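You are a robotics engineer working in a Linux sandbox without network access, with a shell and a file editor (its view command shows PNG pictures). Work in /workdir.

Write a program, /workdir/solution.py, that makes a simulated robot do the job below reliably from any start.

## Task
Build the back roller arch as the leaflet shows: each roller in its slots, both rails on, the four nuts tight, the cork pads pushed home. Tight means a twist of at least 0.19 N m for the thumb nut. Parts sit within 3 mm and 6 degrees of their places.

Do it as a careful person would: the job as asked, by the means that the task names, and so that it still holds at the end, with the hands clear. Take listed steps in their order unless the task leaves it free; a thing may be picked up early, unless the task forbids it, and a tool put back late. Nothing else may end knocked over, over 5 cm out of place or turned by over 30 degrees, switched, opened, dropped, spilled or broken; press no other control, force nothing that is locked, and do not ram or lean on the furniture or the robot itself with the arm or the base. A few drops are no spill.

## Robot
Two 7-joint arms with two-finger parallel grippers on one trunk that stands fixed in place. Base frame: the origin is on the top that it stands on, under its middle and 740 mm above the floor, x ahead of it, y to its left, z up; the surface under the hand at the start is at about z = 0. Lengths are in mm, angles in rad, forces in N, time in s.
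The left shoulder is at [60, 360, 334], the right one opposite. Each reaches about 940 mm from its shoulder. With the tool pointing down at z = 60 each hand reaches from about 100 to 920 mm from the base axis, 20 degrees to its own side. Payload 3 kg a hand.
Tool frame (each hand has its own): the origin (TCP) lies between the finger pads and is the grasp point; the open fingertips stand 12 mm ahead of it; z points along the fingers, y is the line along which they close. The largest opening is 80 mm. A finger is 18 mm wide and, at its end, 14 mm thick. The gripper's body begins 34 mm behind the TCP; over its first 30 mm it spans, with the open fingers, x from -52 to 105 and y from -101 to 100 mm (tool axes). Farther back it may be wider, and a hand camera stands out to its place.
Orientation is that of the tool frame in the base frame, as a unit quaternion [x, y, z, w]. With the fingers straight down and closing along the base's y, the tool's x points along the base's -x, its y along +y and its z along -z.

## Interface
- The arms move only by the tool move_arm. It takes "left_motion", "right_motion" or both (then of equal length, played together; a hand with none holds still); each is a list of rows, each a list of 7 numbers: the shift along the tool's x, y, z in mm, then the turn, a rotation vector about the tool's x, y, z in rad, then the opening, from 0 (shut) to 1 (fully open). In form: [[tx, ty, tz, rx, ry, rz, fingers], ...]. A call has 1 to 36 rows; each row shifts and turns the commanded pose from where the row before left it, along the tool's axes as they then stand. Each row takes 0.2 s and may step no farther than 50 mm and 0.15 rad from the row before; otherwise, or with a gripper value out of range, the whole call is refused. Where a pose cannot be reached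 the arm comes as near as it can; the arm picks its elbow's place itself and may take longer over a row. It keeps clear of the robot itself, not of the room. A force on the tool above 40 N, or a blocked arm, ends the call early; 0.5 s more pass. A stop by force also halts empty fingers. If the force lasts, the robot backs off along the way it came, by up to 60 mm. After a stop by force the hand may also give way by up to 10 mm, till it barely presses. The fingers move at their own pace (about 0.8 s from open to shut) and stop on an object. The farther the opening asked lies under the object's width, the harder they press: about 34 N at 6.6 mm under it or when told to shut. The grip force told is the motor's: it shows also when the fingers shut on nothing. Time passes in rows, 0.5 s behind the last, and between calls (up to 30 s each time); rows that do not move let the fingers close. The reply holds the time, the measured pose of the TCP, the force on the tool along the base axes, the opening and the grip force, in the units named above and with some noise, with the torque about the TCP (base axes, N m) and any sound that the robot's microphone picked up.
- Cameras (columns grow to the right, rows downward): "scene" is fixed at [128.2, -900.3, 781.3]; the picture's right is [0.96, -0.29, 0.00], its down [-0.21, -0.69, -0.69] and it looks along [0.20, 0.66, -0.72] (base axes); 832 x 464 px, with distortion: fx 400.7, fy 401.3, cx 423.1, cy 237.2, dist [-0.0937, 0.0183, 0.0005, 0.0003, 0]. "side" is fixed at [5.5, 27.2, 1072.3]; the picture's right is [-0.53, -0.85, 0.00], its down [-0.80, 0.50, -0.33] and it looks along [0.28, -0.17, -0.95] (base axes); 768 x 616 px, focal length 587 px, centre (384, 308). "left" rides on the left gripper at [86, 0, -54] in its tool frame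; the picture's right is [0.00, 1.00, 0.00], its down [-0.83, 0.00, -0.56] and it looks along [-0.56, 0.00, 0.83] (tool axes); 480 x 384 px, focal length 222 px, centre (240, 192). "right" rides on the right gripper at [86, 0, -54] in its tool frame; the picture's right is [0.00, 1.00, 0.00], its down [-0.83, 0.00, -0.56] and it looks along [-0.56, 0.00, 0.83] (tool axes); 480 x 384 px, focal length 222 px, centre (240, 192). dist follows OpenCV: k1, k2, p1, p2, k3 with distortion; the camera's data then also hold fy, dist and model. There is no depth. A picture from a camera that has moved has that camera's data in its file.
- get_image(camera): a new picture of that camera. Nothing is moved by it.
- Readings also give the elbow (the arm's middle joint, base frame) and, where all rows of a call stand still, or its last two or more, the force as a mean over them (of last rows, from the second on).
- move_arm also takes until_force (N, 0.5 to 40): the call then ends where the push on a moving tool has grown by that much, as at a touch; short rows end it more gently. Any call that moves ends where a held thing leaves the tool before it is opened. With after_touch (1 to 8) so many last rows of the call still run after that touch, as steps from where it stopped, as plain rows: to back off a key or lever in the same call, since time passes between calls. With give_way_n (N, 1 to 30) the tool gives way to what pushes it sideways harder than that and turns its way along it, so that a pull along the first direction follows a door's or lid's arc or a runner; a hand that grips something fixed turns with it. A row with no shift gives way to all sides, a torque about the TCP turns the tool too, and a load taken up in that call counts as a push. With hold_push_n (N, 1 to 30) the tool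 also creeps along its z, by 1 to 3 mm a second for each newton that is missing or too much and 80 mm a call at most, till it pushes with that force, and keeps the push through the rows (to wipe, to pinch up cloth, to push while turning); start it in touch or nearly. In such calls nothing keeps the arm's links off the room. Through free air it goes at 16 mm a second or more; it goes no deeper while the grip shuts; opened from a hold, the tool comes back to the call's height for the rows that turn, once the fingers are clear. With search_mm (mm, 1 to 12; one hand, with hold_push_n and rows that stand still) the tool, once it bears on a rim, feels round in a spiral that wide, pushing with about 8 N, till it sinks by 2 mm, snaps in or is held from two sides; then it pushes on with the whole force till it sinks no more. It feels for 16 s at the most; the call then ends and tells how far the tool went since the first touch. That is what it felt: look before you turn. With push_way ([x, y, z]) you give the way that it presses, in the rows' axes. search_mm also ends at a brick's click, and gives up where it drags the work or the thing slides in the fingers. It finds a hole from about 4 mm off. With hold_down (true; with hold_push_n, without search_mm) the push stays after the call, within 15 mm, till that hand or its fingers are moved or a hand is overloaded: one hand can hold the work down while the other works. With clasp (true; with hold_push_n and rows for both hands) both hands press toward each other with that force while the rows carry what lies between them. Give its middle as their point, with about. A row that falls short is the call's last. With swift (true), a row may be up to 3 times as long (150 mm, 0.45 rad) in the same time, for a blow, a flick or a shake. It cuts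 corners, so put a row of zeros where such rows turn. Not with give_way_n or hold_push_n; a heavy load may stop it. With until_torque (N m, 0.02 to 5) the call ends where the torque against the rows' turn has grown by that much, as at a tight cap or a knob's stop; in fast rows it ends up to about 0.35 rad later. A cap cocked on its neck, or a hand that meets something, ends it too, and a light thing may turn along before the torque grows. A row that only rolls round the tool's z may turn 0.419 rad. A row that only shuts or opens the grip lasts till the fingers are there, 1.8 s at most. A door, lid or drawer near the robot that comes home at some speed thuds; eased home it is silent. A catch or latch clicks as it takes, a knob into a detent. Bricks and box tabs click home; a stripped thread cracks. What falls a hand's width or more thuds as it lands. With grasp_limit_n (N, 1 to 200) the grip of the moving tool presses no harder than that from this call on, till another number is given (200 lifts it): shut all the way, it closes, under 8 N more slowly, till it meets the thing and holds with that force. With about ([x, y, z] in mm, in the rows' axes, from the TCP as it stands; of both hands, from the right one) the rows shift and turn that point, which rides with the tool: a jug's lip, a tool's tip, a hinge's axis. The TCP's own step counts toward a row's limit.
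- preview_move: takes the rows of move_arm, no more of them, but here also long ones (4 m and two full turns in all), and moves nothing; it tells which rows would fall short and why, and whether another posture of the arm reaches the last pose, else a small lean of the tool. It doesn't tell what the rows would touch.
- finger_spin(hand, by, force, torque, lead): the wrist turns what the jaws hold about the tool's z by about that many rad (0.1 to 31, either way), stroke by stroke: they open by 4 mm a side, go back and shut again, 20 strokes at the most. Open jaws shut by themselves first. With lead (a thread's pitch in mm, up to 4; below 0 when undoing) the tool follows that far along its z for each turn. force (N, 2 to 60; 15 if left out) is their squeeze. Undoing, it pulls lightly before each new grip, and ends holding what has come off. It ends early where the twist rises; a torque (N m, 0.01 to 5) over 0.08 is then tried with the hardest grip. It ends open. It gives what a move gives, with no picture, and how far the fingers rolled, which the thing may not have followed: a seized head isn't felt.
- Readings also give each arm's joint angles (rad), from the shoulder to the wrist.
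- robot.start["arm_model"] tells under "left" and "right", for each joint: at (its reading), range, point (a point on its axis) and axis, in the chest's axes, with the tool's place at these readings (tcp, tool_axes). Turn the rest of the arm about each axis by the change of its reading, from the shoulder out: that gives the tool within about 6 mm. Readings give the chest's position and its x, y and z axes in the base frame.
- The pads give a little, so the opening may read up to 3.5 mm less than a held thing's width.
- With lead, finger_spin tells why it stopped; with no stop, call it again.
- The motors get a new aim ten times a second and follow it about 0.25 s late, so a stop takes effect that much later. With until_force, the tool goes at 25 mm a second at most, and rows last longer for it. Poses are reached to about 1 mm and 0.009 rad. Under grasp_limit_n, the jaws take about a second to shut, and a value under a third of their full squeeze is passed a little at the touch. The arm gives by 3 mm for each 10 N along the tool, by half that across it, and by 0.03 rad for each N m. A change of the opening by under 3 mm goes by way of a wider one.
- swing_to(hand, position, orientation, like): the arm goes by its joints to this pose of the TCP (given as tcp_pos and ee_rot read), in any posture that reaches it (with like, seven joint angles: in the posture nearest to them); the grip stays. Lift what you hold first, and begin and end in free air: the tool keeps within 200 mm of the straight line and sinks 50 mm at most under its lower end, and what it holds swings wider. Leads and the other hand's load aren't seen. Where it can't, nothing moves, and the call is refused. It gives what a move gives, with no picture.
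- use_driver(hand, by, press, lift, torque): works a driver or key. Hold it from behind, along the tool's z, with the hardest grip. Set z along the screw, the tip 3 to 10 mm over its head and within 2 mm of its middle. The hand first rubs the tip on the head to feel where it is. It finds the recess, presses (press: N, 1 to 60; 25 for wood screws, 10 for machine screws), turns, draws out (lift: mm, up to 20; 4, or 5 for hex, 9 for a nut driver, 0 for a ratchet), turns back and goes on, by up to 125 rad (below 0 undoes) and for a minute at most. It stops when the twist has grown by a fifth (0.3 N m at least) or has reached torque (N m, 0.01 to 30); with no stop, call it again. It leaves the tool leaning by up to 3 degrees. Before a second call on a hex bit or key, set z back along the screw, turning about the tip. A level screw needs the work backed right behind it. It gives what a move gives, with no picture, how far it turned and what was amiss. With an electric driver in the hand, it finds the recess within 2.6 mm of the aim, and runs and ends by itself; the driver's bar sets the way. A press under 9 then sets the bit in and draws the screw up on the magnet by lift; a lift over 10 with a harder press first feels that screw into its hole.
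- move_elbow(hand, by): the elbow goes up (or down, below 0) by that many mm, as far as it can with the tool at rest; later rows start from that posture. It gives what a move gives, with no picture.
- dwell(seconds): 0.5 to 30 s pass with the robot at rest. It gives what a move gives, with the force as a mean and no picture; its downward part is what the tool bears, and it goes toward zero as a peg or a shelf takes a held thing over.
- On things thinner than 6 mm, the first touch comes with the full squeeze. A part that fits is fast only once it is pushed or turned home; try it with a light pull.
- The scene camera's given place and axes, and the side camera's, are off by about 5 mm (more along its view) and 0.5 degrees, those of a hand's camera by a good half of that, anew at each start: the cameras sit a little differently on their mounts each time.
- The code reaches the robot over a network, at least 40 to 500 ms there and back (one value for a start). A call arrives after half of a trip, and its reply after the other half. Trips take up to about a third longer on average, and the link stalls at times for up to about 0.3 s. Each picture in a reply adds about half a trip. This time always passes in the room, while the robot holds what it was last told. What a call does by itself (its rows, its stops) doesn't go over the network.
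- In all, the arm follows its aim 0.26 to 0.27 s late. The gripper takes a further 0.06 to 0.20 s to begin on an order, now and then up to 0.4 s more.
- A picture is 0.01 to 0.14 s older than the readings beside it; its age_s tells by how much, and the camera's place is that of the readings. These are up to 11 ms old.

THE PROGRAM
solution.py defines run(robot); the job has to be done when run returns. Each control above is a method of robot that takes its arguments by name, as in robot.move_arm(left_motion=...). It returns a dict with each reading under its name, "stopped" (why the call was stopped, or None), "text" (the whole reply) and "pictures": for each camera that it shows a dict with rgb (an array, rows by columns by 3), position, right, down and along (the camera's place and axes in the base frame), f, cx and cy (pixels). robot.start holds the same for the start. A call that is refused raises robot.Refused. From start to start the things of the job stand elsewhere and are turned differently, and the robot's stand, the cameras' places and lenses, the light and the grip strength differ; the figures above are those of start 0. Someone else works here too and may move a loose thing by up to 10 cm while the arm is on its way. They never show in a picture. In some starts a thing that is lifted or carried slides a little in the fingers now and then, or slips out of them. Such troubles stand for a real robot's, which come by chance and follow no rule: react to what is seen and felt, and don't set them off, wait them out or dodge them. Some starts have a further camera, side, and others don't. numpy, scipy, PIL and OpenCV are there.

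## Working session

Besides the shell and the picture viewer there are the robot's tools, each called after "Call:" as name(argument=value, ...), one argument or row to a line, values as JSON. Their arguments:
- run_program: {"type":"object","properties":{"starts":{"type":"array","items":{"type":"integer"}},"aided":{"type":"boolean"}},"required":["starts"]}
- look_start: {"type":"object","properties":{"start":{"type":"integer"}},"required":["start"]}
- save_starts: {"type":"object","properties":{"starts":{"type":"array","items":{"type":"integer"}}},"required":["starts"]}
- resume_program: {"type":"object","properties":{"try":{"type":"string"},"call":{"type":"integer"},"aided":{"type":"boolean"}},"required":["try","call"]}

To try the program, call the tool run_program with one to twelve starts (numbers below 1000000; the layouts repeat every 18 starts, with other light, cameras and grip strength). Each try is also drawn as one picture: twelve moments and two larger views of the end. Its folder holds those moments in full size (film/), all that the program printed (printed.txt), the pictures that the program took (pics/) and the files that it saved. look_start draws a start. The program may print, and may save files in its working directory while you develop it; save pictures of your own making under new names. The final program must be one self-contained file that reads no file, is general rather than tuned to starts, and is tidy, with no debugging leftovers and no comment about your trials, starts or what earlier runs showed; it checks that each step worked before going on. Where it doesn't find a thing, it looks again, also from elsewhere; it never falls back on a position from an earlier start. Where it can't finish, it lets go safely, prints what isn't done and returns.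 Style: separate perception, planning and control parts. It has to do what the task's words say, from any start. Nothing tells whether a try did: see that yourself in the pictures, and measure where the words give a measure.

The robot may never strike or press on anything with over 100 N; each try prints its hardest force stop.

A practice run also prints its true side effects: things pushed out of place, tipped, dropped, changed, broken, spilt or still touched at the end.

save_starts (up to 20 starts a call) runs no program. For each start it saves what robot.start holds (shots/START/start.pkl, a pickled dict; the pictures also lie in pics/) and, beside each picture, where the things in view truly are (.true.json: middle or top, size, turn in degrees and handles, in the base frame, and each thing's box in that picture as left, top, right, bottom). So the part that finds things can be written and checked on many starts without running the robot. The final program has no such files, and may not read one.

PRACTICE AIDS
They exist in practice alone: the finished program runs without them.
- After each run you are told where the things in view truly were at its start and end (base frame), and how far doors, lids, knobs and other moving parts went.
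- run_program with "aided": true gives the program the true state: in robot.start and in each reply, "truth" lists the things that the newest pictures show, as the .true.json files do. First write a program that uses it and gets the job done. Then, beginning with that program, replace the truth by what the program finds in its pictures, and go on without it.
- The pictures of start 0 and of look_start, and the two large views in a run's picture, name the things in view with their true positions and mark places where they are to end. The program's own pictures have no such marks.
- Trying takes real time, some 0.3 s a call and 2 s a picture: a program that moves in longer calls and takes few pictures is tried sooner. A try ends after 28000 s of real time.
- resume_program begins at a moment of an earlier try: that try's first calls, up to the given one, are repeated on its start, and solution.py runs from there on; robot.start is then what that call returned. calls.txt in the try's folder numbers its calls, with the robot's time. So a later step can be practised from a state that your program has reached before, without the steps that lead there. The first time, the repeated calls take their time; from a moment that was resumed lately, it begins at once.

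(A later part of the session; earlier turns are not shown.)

```bash
cd /workdir && cat src/50_* src/60_*
```

```text
# ======================================================================================
# Planning: postures, paths and viewpoints
# ======================================================================================

ARM_MARGIN = 12.0


class Obstacles:
    """All that stands on the table, the robot's pole included, as a cloud of points."""

    def __init__(self, clouds):
        points = np.vstack([ball[:3] + ball[3] * GLOBE for ball in POLE] + clouds)
        self.tree = cKDTree(points, balanced_tree=False)
        self.by_y = np.ascontiguousarray(points[np.argsort(points[:, 1])].T, np.float32)

    def gaps(self, points, reach=FAR):
        """How far each point is from the nearest obstacle, the table aside, up to a reach."""
        return np.minimum(self.tree.query(points, distance_upper_bound=reach)[0], reach)

    def hand_gap(self, tool, opening, reach=FAR):
        """How far the hand is from the nearest obstacle, the table aside, up to a reach."""
        hand, gap = hand_shape(round(opening)), reach
        corners = apply(tool, hand.corners)
        low, high = np.float32(corners.min(0) - reach), np.float32(corners.max(0) + reach)
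        near = self.by_y[:, slice(*np.searchsorted(self.by_y[1], (low[1], high[1])))]
        near = near[:, (near[2] > low[2]) & (near[2] < high[2]) & (near[0] > low[0]) & (near[0] < high[0])]
        near = tool[:3, :3].T @ (near - tool[:3, 3:])
        for piece, planes in zip(hand.pieces, hand.planes):
            some = near
            for axis, (low, high) in enumerate(zip(piece.min(0) - gap, piece.max(0) + gap)):
                some = some[:, (some[axis] > low) & (some[axis] < high)]
            gap = (planes[:, :3] @ some + planes[:, 3:]).max(0).min(initial=gap)
            if gap < 0:
                break
        return gap


def hand_floor(tool, opening):
    """The height of the hand's lowest point."""
    return apply(tool, hand_shape(round(opening)).corners)[:, 2].min()


def ball_gaps(these, those):
    """The least gap between two sets of balls, each (..., count, 4)."""
    these, those = these[..., :, None, :], those[..., None, :, :]
    return (length(these[..., :3] - those[..., :3]) - these[..., 3] - those[..., 3]).min((-1, -2))


def as_balls(points):
    return np.c_[points, np.zeros(len(points))]


class ArmPlanner:
    """Finds postures and paths for one arm while the other one stands still."""

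    def __init__(self, arm, joints, obstacles, other_arm, other_joints):
        self.arm, self.joints, self.obstacles = arm, joints, obstacles
        self.other_balls = np.vstack([other_arm.zone, other_arm.balls(other_joints) + (0, 0, 0, 16)])

    def robot_balls(self, posture):
        """The whole robot but for this arm's wrist and hand."""
        return np.vstack([POLE, self.other_balls, self.arm.base, self.arm.balls(posture)[self.arm.part_of_ball < 5]])

    def arm_gaps(self, postures):
        """For each posture, how near the arm comes to the robot, and its links to the room."""
        balls, part = self.arm.balls(postures), self.arm.part_of_ball
        links, outer = balls[:, (part >= 2) & (part < 7)], balls[:, part >= 4]
        to_room = np.minimum(self.obstacles.gaps(links[..., :3], 60 + FAR), links[..., 2]) - links[..., 3]
        return np.min([to_room.min(1), ball_gaps(balls[:, part >= 1], self.other_balls),
                       ball_gaps(outer, self.arm.base), ball_gaps(outer, balls[:, part <= 1]),
                       ball_gaps(balls[:, part == 7], balls[:, part == 4])], axis=0)

    def strain(self, postures):
        """How awkward postures are: near a joint's end, or with elbow or wrist turned over."""
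        room = np.minimum(postures - self.arm.low, self.arm.high - postures)
        cramped = np.maximum(0, 1 - room / (0.3, 0.3, 0.3, 0.05, 0.3, 0.2, 0.25))
        stretched = np.maximum(0, 0.9 - postures[..., 3])
        turned_over = np.maximum(0, np.abs(postures[..., [2, 4]]) - 0.9).sum(-1)
        return (3 * dot(cramped, cramped) + 20 * stretched ** 2 + 4 * turned_over
                + postures ** 2 @ (0.25, 0, 0.6, 0, 0.4, 0, 0))

    def posture(self, tool, near=None, within=np.inf, pull=0.5):
        """The best free posture for a tool pose and its cost, or None. Postures close to near are preferred."""
        near = self.joints if near is None else near
        postures = self.arm.postures(tool)
        travel = np.abs(postures - near).max(1, initial=0)
        postures, costs = postures[travel < within], (self.strain(postures) + pull * travel)[travel < within]
        order = np.argsort(costs)
        for batch in (order[:2], order[2:32:3], order[32::6]):
            free = batch[self.arm_gaps(postures[batch]) > ARM_MARGIN] if len(batch) else batch
            if len(free):
                return postures[free[0]], costs[free[0]]
        return None

    def free_roll(self, posture, sink):
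        """How far in rad the hand can roll back and on about its z, when it has sunk so far from a posture."""
        limits = []
        for way in (-1, 1):
            rolls = way * np.arange(0, 4.01, 0.2)
            postures = posture + np.outer(rolls, np.eye(7)[6] * self.arm.sign)
            free = ((postures[:, 6] > self.arm.low[6] + 0.3) & (postures[:, 6] < self.arm.high[6] - 0.3)
                    & (self.arm_gaps(postures) > ARM_MARGIN)
                    & [self.obstacles.hand_gap(shift(z=-sink) @ tool, 20, 5) > 4 for tool in self.arm.tool(postures)])
            limits.append(rolls[np.argmin(np.r_[free[1:], False])])
        return limits

    def viewpoints(self, target, distance, opening, unlike=(), slants=(0, 22, 40)):
        """Tool poses with postures from which the hand's camera sees the target, the handiest first.

        They differ as far as is easy from the tool poses in unlike. A slant is the view's angle from straight down.
        """
        sight = unit((-0.41, 0, 0.912))
        found = []
        for yaw, slant in itertools.product(range(0, 360, 30), slants):
            tool = turn(z=yaw) @ turn(y=24 - slant) @ DOWN
            tool[:3, 3] = target - apply(tool, distance * sight + CAMERA_MOUNT[:3, 3])
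            if min(hand_floor(tool, opening), self.obstacles.hand_gap(tool, opening)) < FAR:
                continue
            choice = self.posture(tool)
            if choice:
                line = np.linspace(target, apply(tool, CAMERA_MOUNT[:3, 3]), 20)[2:]
                hidden = (ball_gaps(as_balls(line), self.robot_balls(choice[0])) < 5
                          or self.obstacles.gaps(line[4:]).min() < 10)
                alike = sum(max(0, 1 - difference(tool, other)[1] / 100) for other in unlike)
                found.append((choice[1] + 6 * alike + 20 * hidden, len(found), tool, choice[0]))
        return [(tool, joints) for _, _, tool, joints in sorted(found)]


class Router:
    """Finds a path of straight legs in joint space on which hand and load keep a margin to everything.

    The load is a set of points in the tool frame. Only towards the start and the goal may the margin taper off.
    """
    MOST_TRIES = 700

    def __init__(self, planner, goal, opening, load, margin):
        self.planner, self.arm, self.start, self.goal = planner, planner.arm, planner.joints, goal
        self.opening, self.load, self.margin = opening, load, margin
        self.extremes = spread_out(np.vstack([hand_shape(round(opening)).corners, load]), 8)
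        self.ends = [(apply(self.arm.tool(end), self.extremes), self.gap(end)) for end in (self.start, goal)]
        self.arm_gaps = planner.arm_gaps(np.array([self.start, goal]))

    def gap(self, posture):
        tool, obstacles = self.arm.tool(posture), self.planner.obstacles
        gaps = [obstacles.hand_gap(tool, self.opening, self.margin), hand_floor(tool, self.opening)]
        if len(self.load):
            carried = apply(tool, self.load)
            gaps += [obstacles.gaps(carried, self.margin).min(), carried[:, 2].min(),
                     ball_gaps(as_balls(carried[::3]), self.planner.robot_balls(posture)) - 5]
        return min(gaps)

    def has_room(self, posture):
        points = apply(self.arm.tool(posture), self.extremes)
        needed = min(gap - 3 + length(points - end).max() * self.margin / 160 for end, gap in self.ends)
        return self.gap(posture) >= min(needed, self.margin)

    def leg_is_free(self, a, b, step=0.035):
        postures = np.linspace(a, b, 3 + int(np.abs(b - a).max() / step))
        points = self.arm.tool(postures)[:, :3, 3]
        coarse_first = sorted(range(1, len(postures) - 1), key=lambda i: -(i & -i))
        return (points[:, 2].min() > points[[0, -1], 2].min() - 40
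                and length(points - np.linspace(points[0], points[-1], len(points))).max() < 170
                and all(self.has_room(postures[i]) for i in coarse_first)
                and self.planner.arm_gaps(postures[1::2]).min() > min(ARM_MARGIN, *self.arm_gaps) - 1)

    def waypoints(self, random):
        """Postures by way of which the arm might go: above the direct path, drawn in from it, and at random."""
        found = []
        for share in np.linspace(0, 1, 5):
            near = self.start + share * (self.goal - self.start)
            tool = self.arm.tool(near)
            point, outwards = tool[:3, 3], unit(tool[:2, 3] - self.arm.shoulder[:2])
            points = [point + up * UP for up in (50, 110, 220)]
            points += [(*self.arm.shoulder[:2] + out * outwards, z) for out, z in ((400, 240), (320, 260), (290, 400))]
            if share in (0, 1):
                points += list(point + random.uniform((-150, -130, 30), (100, 130, 200), (7, 3)))
            found += [choice[0] for point in points
                      if (choice := self.planner.posture(pose(point, tool[:3, :3]), near, pull=1))]
        centres = self.start + random.random((200, 1)) * (self.goal - self.start)
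        scattered = np.clip(centres + random.normal(0, 0.5, (200, 7)), self.arm.low + 0.1, self.arm.high - 0.1)
        tools = self.arm.tool(scattered)
        scattered = scattered[(np.abs(tools[:, 2, 3] - 310) < 190) & (tools[:, 2, 2] < -0.5)][:30]
        found += list(scattered[self.planner.arm_gaps(scattered) > FAR - 1]) if len(scattered) else []
        return [posture for posture in found if self.arm.tool(posture)[2, 3] < 540 and self.has_room(posture)]

    def path(self, random):
        """The postures at which the legs of a short free path end, or None."""
        if min(self.arm_gaps[1], self.ends[1][1]) < 0:
            return None
        if self.leg_is_free(self.start, self.goal):
            return [self.goal]
        nodes = [self.start, self.goal] + self.waypoints(random)
        efforts = 0.5 + length((np.array(nodes)[:, None] - nodes) * (1, 1.3, 0.8, 1, 0.5, 0.5, 0.4))

        @lru_cache(maxsize=None)
        def is_free(a, b, step):
            return self.leg_is_free(nodes[a], nodes[b], step)

        for _ in range(self.MOST_TRIES):
            towards_goal, path = dijkstra(efforts, indices=1, return_predecessors=True)[1], [0]
            while path[-1] > -1:
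                path.append(towards_goal[path[-1]])
            legs = list(zip(path, path[1:-1]))
            blocked = next(((a, b) for step in (0.25, 0.035) for a, b in legs if not is_free(a, b, step)), None)
            if not blocked:
                return [nodes[b] for _, b in legs] or None
            efforts[blocked] = efforts[blocked[::-1]] = np.inf
        return None


def route(planner, goal, opening, load, random):
    """A path with a wide margin if there is one, else with a narrow one, else None."""
    paths = (Router(planner, goal, opening, load, margin).path(random) for margin in (40.0, 25.0, 14.0))
    return next(filter(None, paths), None)

# ======================================================================================
# Control
# ======================================================================================

class Link:
    """The calls to the robot, and its newest readings."""

    def __init__(self, robot):
        self.robot, self.readings = robot, robot.start

    def call(self, name, **arguments):
        """Runs one control; False if it was refused."""
        try:
            self.readings = getattr(self.robot, name)(**arguments)
        except self.robot.Refused as refusal:
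            note('REFUSED', name, refusal)  # dev
            return False
        return True


class Hand:
    """Drives one arm and its gripper. It keeps track of the commanded pose, from which rows are counted."""

    def __init__(self, link, side):
        self.link, self.side = link, side
        self.aim, self.opening = self.tool, min(self.gap, WIDEST)

    def read(self, name):
        return np.array(self.link.readings[f'{self.side}_{name}'], float)

    @property
    def tool(self):
        return pose(self.read('tcp_pos'), Rotation.from_quat(self.read('ee_rot')).as_matrix())

    @property
    def joints(self):
        return self.read('joint angles')

    @property
    def gap(self):
        return float(self.read('finger_gap'))

    @property
    def stopped(self):
        return bool(self.link.readings['stopped'])

    def row(self, step=(0, 0, 0), rotation=(0, 0, 0)):
        return [*map(float, step), *map(float, rotation), self.opening / WIDEST]

    def rows_to(self, target, step=40.0, turn_step=0.14):
        """The rows of a straight move; the aim goes on to the target."""
        way, rotation = target[:3, 3] - self.aim[:3, 3], rotation_between(self.aim, target)
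        count = int(max(length(way) / step, length(rotation) / turn_step)) + 1
        rows = [self.row(way @ between(self.aim, target, i / count)[:3, :3] / count, rotation / count)
                for i in range(count)]
        self.aim = target
        return rows

    def play(self, rows, **options):
        """Runs rows; True if they ran to their end."""
        for first in range(0, len(rows), 36):
            done = self.link.call('move_arm', **{f'{self.side}_motion': rows[first:first + 36]}, **options)
            if not done or self.stopped or 'reach' in self.link.readings['text']:
                self.aim = self.tool
                return False
        return True

    def move(self, target, step=40.0, **options):
        """Goes straight to a pose; True if it got there."""
        return self.play(self.rows_to(target, step), **options)

    def creep(self, target, force=5.0, speed=25.0):
        """Goes slowly straight to a pose; False if the tool met something on the way."""
        start, way = self.aim, target[:3, 3] - self.aim[:3, 3]
        if self.move(target, step=speed / 5, until_force=force):
            return True
        self.aim = between(start, target, dot(self.tool[:3, 3] - start[:3, 3], unit(way)) / max(length(way), 1))
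        return False

    def follow(self, tools):
        """Goes through a series of poses; True if it got to the last."""
        return self.play([row for tool in tools for row in self.rows_to(tool)])

    def roll_rows(self, roll, pitch=0.0, step=0.31):
        """The rows that roll the tool by so many rad about its z, following a thread; the aim goes along."""
        count, sink = int(abs(roll) / step) + 1, pitch * roll / (2 * np.pi)
        self.aim = self.aim @ shift(z=sink) @ turn(z=np.degrees(roll))
        return [self.row((0, 0, sink / count), (0, 0, roll / count))] * count

    def roll_until(self, roll, torque, pitch=0.0, step=0.31):
        """Rolls the tool about its z; True if it was stopped because the twist grew by so many N m."""
        return (not self.play(self.roll_rows(roll, pitch, step), until_torque=torque)
                and 'torque' in str(self.link.readings['stopped']))

    def rest(self, rows=1):
        self.play([self.row()] * rows)

    def open_to(self, opening):
        if opening != self.opening:
            self.opening = opening
            self.rest()

    def swing(self, target, joints):
        """Goes by the joints to a pose, in the given posture; False if the robot declines."""
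        done = self.link.call('swing_to', hand=self.side, position=target[:3, 3].tolist(), like=joints.tolist(),
                              orientation=Rotation.from_matrix(target[:3, :3]).as_quat().tolist())
        if done:
            self.aim = self.tool if self.stopped else target
        return done

    def picture(self):
        """A picture from this hand's camera, once the arm has settled."""
        self.rest()
        return self.link.robot.get_image(camera=self.side)['pictures'][self.side]


class Setback(Exception):
    """A move didn't work out as planned."""


class Bump(Setback):
    """An arm has met something where nothing was known to be."""


Load = namedtuple('Load', 'side body in_hand')


class Rig:
    """Both arms at work in the scene: they travel round the things and each other, carry a part and take views."""

    def __init__(self, robot, scene):
        self.link, self.scene, self.load = Link(robot), scene, None
        self.hands = {side: Hand(self.link, side) for side in SIDES}
        self.arms = {side: Arm(robot.start['arm_model'][side], robot.start['chest position']) for side in SIDES}
        self.random = np.random.default_rng(0)

    def take(self, side, body, tool):
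        """Notes that a hand, at this pose, holds a body as that lies now."""
        self.load = Load(side, body, inverse(tool) @ body.pose)

    def check_load(self):
        """Keeps the carried part's pose up to date, and notices when it has left the fingers."""
        if self.load:
            side, body, in_hand = self.load
            body.pose = self.hands[side].tool @ in_hand
            if self.hands[side].gap < HANDLING[body.kind].width - 3:
                self.hands[side].rest(3)
            if self.hands[side].gap < 3:
                self.load = None
                self.scene.lose(body)
                raise Setback(f'a {body.kind.name} slipped out of the fingers')

    def planner(self, side):
        carried = [self.load.body] if self.load and self.load.side == side else []
        return ArmPlanner(self.arms[side], self.hands[side].joints, Obstacles(self.scene.clouds(*carried)),
                          self.arms[OTHER[side]], self.hands[OTHER[side]].joints)

    def bulk(self, side):
        """Points in a tool's frame that its load may take up; a rail can tip between the fingers."""
        if not self.load or self.load.side != side:
            return np.zeros((0, 3))
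        kind = self.load.body.kind
        points = np.vstack([apply(turn(y=pitch) @ self.load.in_hand, kind.sparse)
                            for pitch in ((0, -6, 6) if kind is RAIL else (0,))])
        return points[thinned(points, 8)]

    def travel(self, side, tool, joints):
        """Brings a hand to a pose in a given posture; False if no way was found."""
        hand, arm = self.hands[side], self.arms[side]
        for _ in range(3):
            path = route(self.planner(side), joints, hand.gap, self.bulk(side), self.random)
            if path is None:
                note('no route', side, tool)  # dev
                return False
            for posture in path:
                target = tool if posture is joints else arm.tool(posture)
                if not hand.swing(target, posture):
                    leg = np.linspace(hand.joints, posture, 2 + int(np.abs(posture - hand.joints).max() / 0.1))
                    hand.follow([*arm.tool(leg[1:-1]), target])
                if hand.stopped:
                    self.check_load()
                    raise Bump('an arm was stopped on its way')
                self.check_load()
                if difference(hand.tool, target)[0] > 5 or np.abs(hand.joints - posture).max() > 0.8:
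                    break
            else:
                return True
        return False

    def park(self, side):
        return (np.abs(PARKED - self.hands[side].joints).max() < 0.25
                or self.travel(side, self.arms[side].tool(PARKED), PARKED))

    def make_room(self, side):
        """Takes the other arm out of this one's way."""
        if not self.park(OTHER[side]):
            self.park(side)
            self.park(OTHER[side])

    def view(self, side):
        hand, arm, other = self.hands[side], self.arms[side], self.arms[OTHER[side]]
        picture = hand.picture()
        balls = np.vstack([POLE, arm.base, arm.balls(hand.joints)[arm.part_of_ball < 5],
                           other.base, other.balls(self.hands[OTHER[side]].joints)])
        view = View(self.scene.cameras[side], picture, hand.read('tcp_pos'), hand.gap, balls)
        view.truth = picture.get('truth')  # dev
        self.check_load()
        self.scene.notice_gaps(view, self.load and self.load.body)
        return view

    def look(self, side, target, distance, unlike=(), slants=(0, 22, 40)):
        """A list with a view of the target that differs from those given; empty if the hand can't get one."""
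        viewpoints = self.planner(side).viewpoints(np.asarray(target, float), distance, self.hands[side].gap,
                                                   [view.tool for view in unlike], slants)
        return next(([self.view(side)] for tool, joints in viewpoints[:3] if self.travel(side, tool, joints)), [])

    def glance(self, target):
        """Views from those hands that are near a target already."""
        return [self.view(side) for side in SIDES if length(self.hands[side].tool[:3, 3] - target) < 400]

    def look_around(self, target, distances, views=(), slants=(0, 22, 40)):
        """Adds views of a target from several sides, by the empty hand or else by the one that is placed better."""
        views, fresh, loaded = list(views), [], self.load and self.load.side
        awkward = {side: abs(length(target[:2] - self.arms[side].shoulder[:2]) - 420) for side in SIDES}
        for side in sorted(SIDES, key=lambda side: (side == loaded, awkward[side])):
            if not fresh:
                if OTHER[side] != loaded:
                    self.make_room(side)
                for distance in distances:
                    fresh += self.look(side, target, distance, views + fresh, slants)
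        return views + fresh
```

```bash
cd /workdir && cat src/70_* src/80_*
```

```text
# ======================================================================================
# The job: single moves with a part
# ======================================================================================

SLIDES = [np.array((x, 0, z, 0, 0, 0)) for x in both_ways(5, 11) for z in (0, 6)]
SAGS = [np.array((0, 0, z, 0, pitch, 0)) for z in (0, 6) for pitch in both_ways(0, 6, 13, 22)]
PROBES = [(0, 0), (0, 0), (1.2, 0), (-1.2, 0), (0, 1.2), (0, -1.2), (2.2, 0), (-2.2, 0), (0, 2.2), (0, -2.2)]
SNUG, TIGHT, THREAD_PITCH, MOST_TURNING = 0.15, 0.2, 1.0, 70.0


class Fitter:
    """Carries out planned moves and checks each. One that fails raises a Setback, with the hand in free air."""

    def __init__(self, rig):
        self.rig, self.scene, self.failures = rig, rig.scene, {side: [] for side in SIDES}

    def planner(self, body, seats=()):
        return PartPlanner(self.scene, self.rig.arms, self.failures, body, seats)

    def fail(self, reach, reason):
        self.failures[reach.side].append(reach.tool)
        raise Setback(reason)

    def go(self, reach, tool, joints):
        """Makes room for a reach and travels to one of its ends."""
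        self.rig.make_room(reach.side)
        if not self.rig.travel(reach.side, tool, joints):
            self.fail(reach, 'an arm found no way')

    def sight(self, side, body):
        """Measures a lying part from close by. Gives the correction of its pose."""
        before, view = body.pose, self.rig.view(side)
        if body in self.scene.bodies and not self.scene.remeasure(body, [view]):
            self.scene.lose(body)
        if self.scene.lost or difference(before, body.pose)[0] > 5:
            raise Setback('something has been moved')
        if body.kind is NUT:
            body.pose = pose(body.pose[:3, 3], before[:3, :3])
        return body.pose @ inverse(before)

    def shove(self, plan):
        """Pushes a part along the table with the shut fingertips."""
        hand, body = self.rig.hands[plan.start.side], plan.body
        hand.open_to(0)
        self.go(plan.start, raised(plan.start.tool), plan.start.raised)
        correction = self.sight(hand.side, body)
        start = correction @ plan.start.tool
        way = correction[:3, :3] @ (plan.way + RUN_UP * unit(plan.way))
        done = hand.move(raised(start)) and hand.creep(start) and hand.creep(shift(*way) @ start, force=12)
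        gone = max(0, dot(hand.tool[:3, 3] - start[:3, 3], unit(way)) - RUN_UP)
        body.pose = shift(*gone * unit(way)) @ body.pose
        hand.move(shift(*-min(gone, 3) * unit(way)) @ hand.aim)
        hand.move(raised(hand.aim), step=15)
        self.scene.lose(body)
        if not done:
            self.fail(plan.start, f'a {body.kind.name} could not be pushed')

    def pick(self, body, reach):
        """Grips a lying part and lifts it."""
        hand, handling = self.rig.hands[reach.side], HANDLING[body.kind]
        hand.open_to(handling.opening)
        self.go(reach, backed(reach.tool), reach.backed)
        tool = self.sight(hand.side, body) @ reach.tool
        there = hand.move(tool @ shift(z=-45), step=10) and hand.creep(tool, force=4, speed=20)
        if there:
            hand.open_to(0)
        if not there or abs(hand.gap - handling.width) > 3:
            hand.open_to(handling.opening)
            hand.move(backed(tool), step=15)
            self.scene.lose(body)
            self.fail(reach, f'a {body.kind.name} could not be gripped')
        self.rig.take(hand.side, body, hand.tool)
        lifted = hand.creep(raised(tool), force=5 if body.kind is NUT else 12)
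        hand.rest(1 if lifted else 4)
        self.rig.check_load()
        if not lifted:
            hand.creep(tool)
            self.let_go(handling.opening)
            self.scene.lose(body)
            self.fail(reach, f'a {body.kind.name} could not be lifted')

    def let_go(self, opening):
        hand, self.rig.load = self.rig.hands[self.rig.load.side], None
        hand.open_to(opening)
        hand.move(hand.aim @ shift(z=-20), step=6)
        hand.move(hand.aim @ shift(z=20 - BACK_OFF), step=20)

    def measure_load(self, views):
        """Measures how the part lies in the fingers, since it may have slid or turned."""
        side, body, in_hand = self.rig.load
        tool = next(view.tool for view in views if view.camera is self.scene.cameras[side])
        leeway, nudges = {NUT: (NUT_IN_HAND, SAGS), RAIL: (RAIL_IN_HAND, SAGS)}.get(body.kind, (IN_HAND, SAGS + SLIDES))
        if body.kind is RAIL and len(views) > 1:
            flat_on_pads = np.eye(6)[3] * -np.degrees(np.arctan(in_hand[2, 1] / in_hand[1, 1]))
            leeway, nudges = RAIL_WATCHED, SAGS + SLIDES + [flat_on_pads]
        if self.scene.remeasure(body, views, leeway, tool, nudges):
            # A nut's height is known better from the table that it lay on, unless it has clearly slid.
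            if body.kind is not NUT or difference(tool @ in_hand, body.pose)[0] > 1.8:
                self.rig.take(side, body, tool)

    def tool_for(self, place, like):
        """The tool pose that brings the carried part to a place, as much like a given one as the part allows."""
        _, body, in_hand = self.rig.load
        turns = [flip.pose for flip in FLIPS]
        if body.kind.spin_axis is not None:
            turns = [flip @ turn(*spin * np.eye(3)[body.kind.spin_axis]) for flip in turns for spin in range(360)]
        return max((place @ twist @ inverse(in_hand) for twist in turns),
                   key=lambda tool: np.trace(tool[:3, :3].T @ like[:3, :3]))

    def lay_down(self, reach, place):
        """Sets the carried part down on the table."""
        hand, body = self.rig.hands[reach.side], self.rig.load.body
        self.go(reach, raised(reach.tool), reach.raised)
        self.measure_load([self.rig.view(hand.side)])
        tool = self.tool_for(place, reach.tool)
        if hand.move(shift(z=40) @ tool, step=20) and hand.creep(shift(z=6) @ tool, force=4):
            hand.creep(shift(z=-2) @ tool, force=3, speed=8)
        self.rig.check_load()
        if body.pose[2, 3] > place[2, 3] + 4:
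            hand.move(raised(tool), step=15)
            self.fail(reach, f'a {body.kind.name} could not be set down')
        self.let_go(HANDLING[body.kind].opening)
        body.pose = place

    def watch_rail(self, side):
        """Views of the carried rail's nearer end by the other hand, since the fingers hide it from their own."""
        rail, watcher, views = self.rig.load.body, OTHER[side], []
        ends = apply(rail.pose, [(x, 0, 0) for x in both_ways(STUD_X - 10)])
        end = min(ends, key=lambda point: length(point - self.rig.arms[watcher].shoulder))
        for distance in (170, 190, 260, 330):
            if len(views) < 2:
                views += self.rig.look(watcher, end, distance, views, slants=(30, 45, 60))
        return views

    def is_as_planned(self, reach, seat):
        """Whether the frame and the part in the fingers are still about as they were when a reach was planned."""
        place = shift(z=HANDLING[self.rig.load.body.kind].drop) @ self.scene.frame.pose @ seat
        return np.all(np.less(difference(self.tool_for(place, reach.tool), reach.tool), (8, 5)))

    def aim_at_seat(self, reach, seat):
        """Measures the frame and the part over it. Gives the tool pose that has the part on its seat."""
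        views = self.watch_rail(reach.side) if self.rig.load.body.kind is RAIL else []
        views.append(self.rig.view(reach.side))
        self.measure_load(views)
        self.scene.remeasure(self.scene.frame, views)
        return self.tool_for(self.scene.frame.pose @ seat, reach.tool)

    def come_to_seat(self, reach, seat):
        """Brings the carried part over its seat and checks that all is still as planned."""
        hand, frame, high = self.rig.hands[reach.side], self.scene.frame, raised(raised(reach.tool))
        posture = self.rig.planner(hand.side).posture(high, reach.raised, within=0.7, pull=3)
        self.go(reach, *((high, posture[0]) if posture and posture[1] < 5 else (raised(reach.tool), reach.raised)))
        view = self.rig.view(hand.side)
        self.measure_load([view])
        if not (self.scene.remeasure(frame, [view])
                or self.scene.find_frame_again(self.rig.look_around(frame.middle, (330, 330)))):
            raise Setback('the frame is not where it was')
        if not self.is_as_planned(reach, seat) or difference(view.tool, hand.tool)[0] > 5:
            raise Setback('the frame or the part in the fingers has shifted')

    def is_caught(self, seat):
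        """Whether the lowered part has gone far enough in; a rail, which can tip, has to be looked at for that."""
        body, place = self.rig.load.body, self.scene.frame.pose @ seat
        if body.kind is RAIL and body.pose[2, 3] - place[2, 3] < HANDLING[RAIL].caught:
            self.measure_load(self.rig.glance(body.middle))
        ends = [(x, 0, 0) for x in both_ways(STUD_X if body.kind is RAIL else 0)]
        heights = (apply(body.pose, ends) - apply(place, ends))[:, 2]
        note('  lowered', heights, self.rig.hands[self.rig.load.side].stopped)  # dev
        return heights.mean() < HANDLING[body.kind].caught and heights.max() < HANDLING[body.kind].caught + 1.5

    def lower_onto_seat(self, reach, seat):
        """Lowers the carried part into its slots or onto its studs or pegs, feeling for them if need be."""
        hand, body = self.rig.hands[reach.side], self.rig.load.body
        handling, home = HANDLING[body.kind], self.tool_for(self.scene.frame.pose @ seat, reach.tool)
        hand.move(shift(z=handling.clear + 10) @ home, step=20)
        for count, probe in enumerate(PROBES):
            if count in (0, 1, 6) or body.kind is RAIL:
                home = self.aim_at_seat(reach, seat)
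            goal = shift(*(self.scene.frame.pose @ seat)[:3, :2] @ probe) @ home
            if not self.is_as_planned(reach, seat) or not hand.move(shift(z=handling.clear) @ goal, step=10):
                break
            hand.creep(shift(z=handling.drop - 0.5) @ goal, force=8, speed=10)
            self.rig.check_load()
            if self.is_caught(seat):
                return
            hand.creep(shift(z=handling.clear + 6) @ goal, force=12)
        hand.move(raised(hand.aim), step=15)
        self.fail(reach, f'a {body.kind.name} would not go onto its seat')

    def regrip_nut(self, hand, first):
        """Opens the fingers, rolls back to the pose at which a stroke begins and shuts them; True if on the nut."""
        hand.open_to(HANDLING[NUT].release)
        hand.aim = hand.tool
        rolled = (heading(inverse(first) @ hand.aim) + 60) % 360 - 60
        hand.play(hand.rows_to(shift(z=4) @ first @ turn(z=rolled)) + hand.roll_rows(-np.radians(rolled))
                  + hand.rows_to(first))
        hand.open_to(0)
        return abs(hand.gap - HANDLING[NUT].width) < 3

    def screw(self, stud):
        """Runs the held nut down its stud, stroke by stroke, and tightens it; True if the twist showed it tight."""
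        hand = self.rig.hands[self.rig.load.side]
        back, on = self.rig.planner(hand.side).free_roll(hand.joints, 0)
        back, self.rig.load = max(back, min(on, 2) - 4), None
        stroke = np.clip(on - back, 0.4, 4)
        first = shift(*stud[:2, 3], SCREWING_HEIGHT) @ turn(z=heading(hand.aim @ DOWN) - np.degrees(back)) @ DOWN
        snug, turned = False, 0.0
        while not snug and turned < MOST_TURNING and self.regrip_nut(hand, first):
            snug, turned = hand.roll_until(stroke, SNUG, THREAD_PITCH), turned + stroke
        tight = snug and any(self.regrip_nut(hand, first) and hand.roll_until(min(stroke, 1.4), TIGHT, step=step)
                             for step in (0.04, 0.08, 0.2, 0.401))
        # A stop lets the hand spring back a little, so the last stroke runs on until the fingers slip.
        if snug and self.regrip_nut(hand, first):
            hand.play(hand.roll_rows(min(stroke, 1.2), step=0.401))
        note('  screwed', turned, (back, on), snug, tight, hand.read('gripper_force'))  # dev
        hand.open_to(HANDLING[NUT].release)
        hand.move(backed(hand.aim), step=15)
        return tight

    def press_home(self, body, seat):
        """Presses a part down with the shut fingertips. Gives how high it then stands over its seat."""
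        place = self.scene.frame.pose @ seat
        outwards = 4 * np.sign(seat[1, 3]) if body.kind is RAIL else 0
        reach = self.planner(body).press(place @ shift(0, outwards, body.kind.corners[:, 2].max()))
        if not reach:
            return np.inf
        hand = self.rig.hands[reach.side]
        hand.open_to(0)
        self.go(reach, raised(reach.tool), reach.raised)
        if hand.move(shift(z=25) @ reach.tool, step=15) and hand.creep(shift(z=9) @ reach.tool):
            hand.creep(shift(z=-12) @ reach.tool, force=26 if body.kind is PAD else 10, speed=8)
        height = hand.tool[2, 3] - reach.tool[2, 3]
        note('  pressed', height, hand.read('force'))  # dev
        hand.move(raised(reach.tool), step=15)
        return height

    def seat_error(self, body, seat, views):
        """How far in mm and degrees the views show a part to be off a seat."""
        place = self.scene.frame.pose @ seat
        body.pose, body.seat = place, None
        if not self.scene.remeasure(body, views, ON_SEAT, place, [np.eye(6)[2] * z for z in (5, 10, 17)]):
            return np.inf, np.inf
        axis = body.kind.spin_axis
        if axis is not None:
            return difference(place, body.pose)[0], angle(place[:3, axis], body.pose[:3, axis])
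        ends = [(x, 0, 0) for x in both_ways(0.8 * body.kind.radius)]
        return length(apply(body.pose, ends) - apply(place, ends)).max(), difference(place, body.pose)[1]

    def confirm(self, body, seat):
        """Whether a part is seen on its seat. It is lost if it isn't seen near there at all."""
        for again in (False, True):
            middle = apply(self.scene.frame.pose @ seat, body.kind.middle)
            views = self.rig.look_around(middle, (200, 200, 240), slants=(30, 45)) if again else self.rig.glance(middle)
            self.scene.remeasure(self.scene.frame, views)
            error = self.seat_error(body, seat, views)
            note('  seat error', error)  # dev
            if np.all(np.less(error, (2.5, 4) if again else (1.8, 3))):
                return True
        if np.isinf(error[0]):
            self.scene.lose(body)
        return False

    def build_in(self, reach, seat):
        """Fits the carried part to its seat."""
        body, fast = self.rig.load.body, True
        self.come_to_seat(reach, seat)
        self.lower_onto_seat(reach, seat)
        if body.kind is NUT:
            fast = self.screw(self.scene.frame.pose @ seat)
        else:
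            self.let_go(HANDLING[body.kind].release)
        body.pose = self.scene.frame.pose @ seat
        for attempt in range(3 if body.kind in (RAIL, PAD) else 1):
            if body.kind is PAD or attempt:
                self.press_home(body, seat)
            if self.confirm(body, seat):
                body.pose, body.seat = self.scene.frame.pose @ seat, seat
                if not fast:
                    print('A thumb nut is down, but its twist could not be shown to be enough.')
                return
            if body not in self.scene.bodies or difference(body.pose, self.scene.frame.pose @ seat)[1] > 2.5:
                break
        self.fail(reach, f'a {body.kind.name} does not sit right')

    def carry_out(self, plan):
        if isinstance(plan, Shove):
            self.shove(plan)
            return
        if plan.pick:
            self.pick(plan.body, plan.pick)
        if plan.seat is None:
            self.lay_down(plan.put, plan.place)
        else:
            self.build_in(plan.put, plan.seat)

    def give_up_load(self):
        """Lowers a part that is still in hand until something bears it, and lets it go."""
        side, body, _ = self.rig.load
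        hand = self.rig.hands[side]
        hand.creep(shift(z=-body.cloud[:, 2].min() - 2) @ hand.aim, force=3, speed=20)
        self.let_go(HANDLING[body.kind].opening)


# ======================================================================================
# The job: the steps in their order
# ======================================================================================

STATIONS = {'left': [(340, 480), (380, 240), (380, 0), (150, 0)],
            'right': [(150, -680), (380, -740), (380, -490), (380, -240)]}
MOST_SETBACKS, MOST_MOVES = 10, 16


class Job:
    """Surveys the table, then fills seat after seat in the leaflet's order, planning anew after each move."""

    def __init__(self, robot):
        self.scene = Scene()
        self.rig = Rig(robot, self.scene)
        self.fitter = Fitter(self.rig)
        self.in_doubt = False

    def draw_back(self):
        """Takes both hands up and away from whatever may stand at the back of the table."""
        for hand in self.rig.hands.values():
            x, y, z = hand.tool[:3, 3]
            hand.move(pose((min(x, 400), y, max(z, 350)), hand.tool[:3, :3]))

    def sweep_table(self, offset=(0, 0), distance=400):
        views = []
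        for side, spots in STATIONS.items():
            self.rig.make_room(side)
            for spot in np.add(spots, offset):
                views += self.rig.look(side, (*spot, 0), distance, slants=(0, 10))
        return views

    def survey(self):
        """Finds the frame, calibrates the cameras on it, and then maps all else."""
        scene, views = self.scene, self.sweep_table()
        if not scene.spot_frame(views):
            views += self.sweep_table((-50, 90), 340)
            if not scene.spot_frame(views):
                raise Setback('the frame was not found')
        for side in SIDES[::-1]:
            self.rig.make_room(side)
            own = []
            for distance in (300, 230, 230):
                own += self.rig.look(side, scene.frame.middle, distance, own, slants=(15, 30))
            views += own
        calibrate(scene.frame, views, [])
        scene.map_all(views)

    def search_lost(self):
        """Looks for each lost thing around its last place."""
        while self.scene.lost:
            body, views = self.scene.lost.pop(), []
            spot, missing = body.middle * (1, 1, 0), self.scene.missing(body.kind)
            for distances in ((260, 260), (340, 340)):
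                if missing and self.scene.missing(body.kind) >= missing:
                    views = self.rig.look_around(spot, distances, views)
                    self.scene.add_missing(views, area_around(spot, 200 + body.kind.radius), any_way_up=True)

    def look_again(self):
        """Goes over the whole table once more, from other viewpoints, for all that may have moved."""
        scene = self.scene
        views = self.sweep_table(self.rig.random.uniform(-90, 90, 2), 340)
        if not scene.remeasure(scene.frame, views):
            scene.find_frame_again(views)
        for body in scene.others(scene.frame):
            near = nearest_views(views, body.middle)
            if body.seat is None and near and not scene.remeasure(body, near):
                scene.lose(body)
        scene.add_missing(views, any_way_up=True)
        self.in_doubt = False

    def next_move(self):
        """Brings the scene up to date and plans one move towards the next part's seat."""
        scene, arms, failures = self.scene, self.rig.arms, self.fitter.failures
        if self.rig.load:
            return plan_onward(scene, arms, failures, self.rig.load)
        self.search_lost()
        kind = scene.next_kind()
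        if self.in_doubt or not scene.loose(kind):
            self.look_again()
            self.search_lost()
        if not scene.loose(kind):
            raise Setback(f'a {kind.name} was not found')
        return plan_move(scene, arms, failures, kind)

    def advance(self):
        """Makes one move."""
        if not self.scene.room:
            self.draw_back()
            self.survey()
        plan = self.next_move()
        note_plan(self, plan)  # dev
        if plan:
            self.fitter.carry_out(plan)
        elif self.rig.load:
            self.scene.lose(self.rig.load.body)
            self.fitter.give_up_load()
        else:
            self.in_doubt = True
            raise Setback(f'no way was found to fetch a {self.scene.next_kind().name}')

    def open_seats(self):
        return {kind: len(seats) for kind in STEPS if (seats := self.scene.free_seats(kind))}

    def fill_seat(self):
        """Makes moves until one more part is built in; False if that seems hopeless."""
        before, setbacks = self.open_seats(), 0
        for _ in range(MOST_MOVES):
            try:
                self.advance()
            except Setback as setback:
                note('SETBACK', setback)  # dev
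                print(f'Setback: {setback}.')
                setbacks += 1
                self.in_doubt |= isinstance(setback, Bump) or setbacks % 4 == 0
            if self.open_seats() != before or setbacks == MOST_SETBACKS:
                break
        return self.open_seats() != before

    def finish(self):
        """Empties the hands and takes them clear."""
        if self.rig.load:
            self.fitter.give_up_load()
        for side in 2 * SIDES:
            with suppress(Setback):
                self.rig.park(side)


def run(robot):
    job = Job(robot)
    while job.open_seats() and job.fill_seat():
        pass
    job.finish()
    left = [f'{count} x {kind.name}' for kind, count in job.open_seats().items()]
    print('Not done: ' + ', '.join(left) + '.' if left else 'The arch is built.')
```

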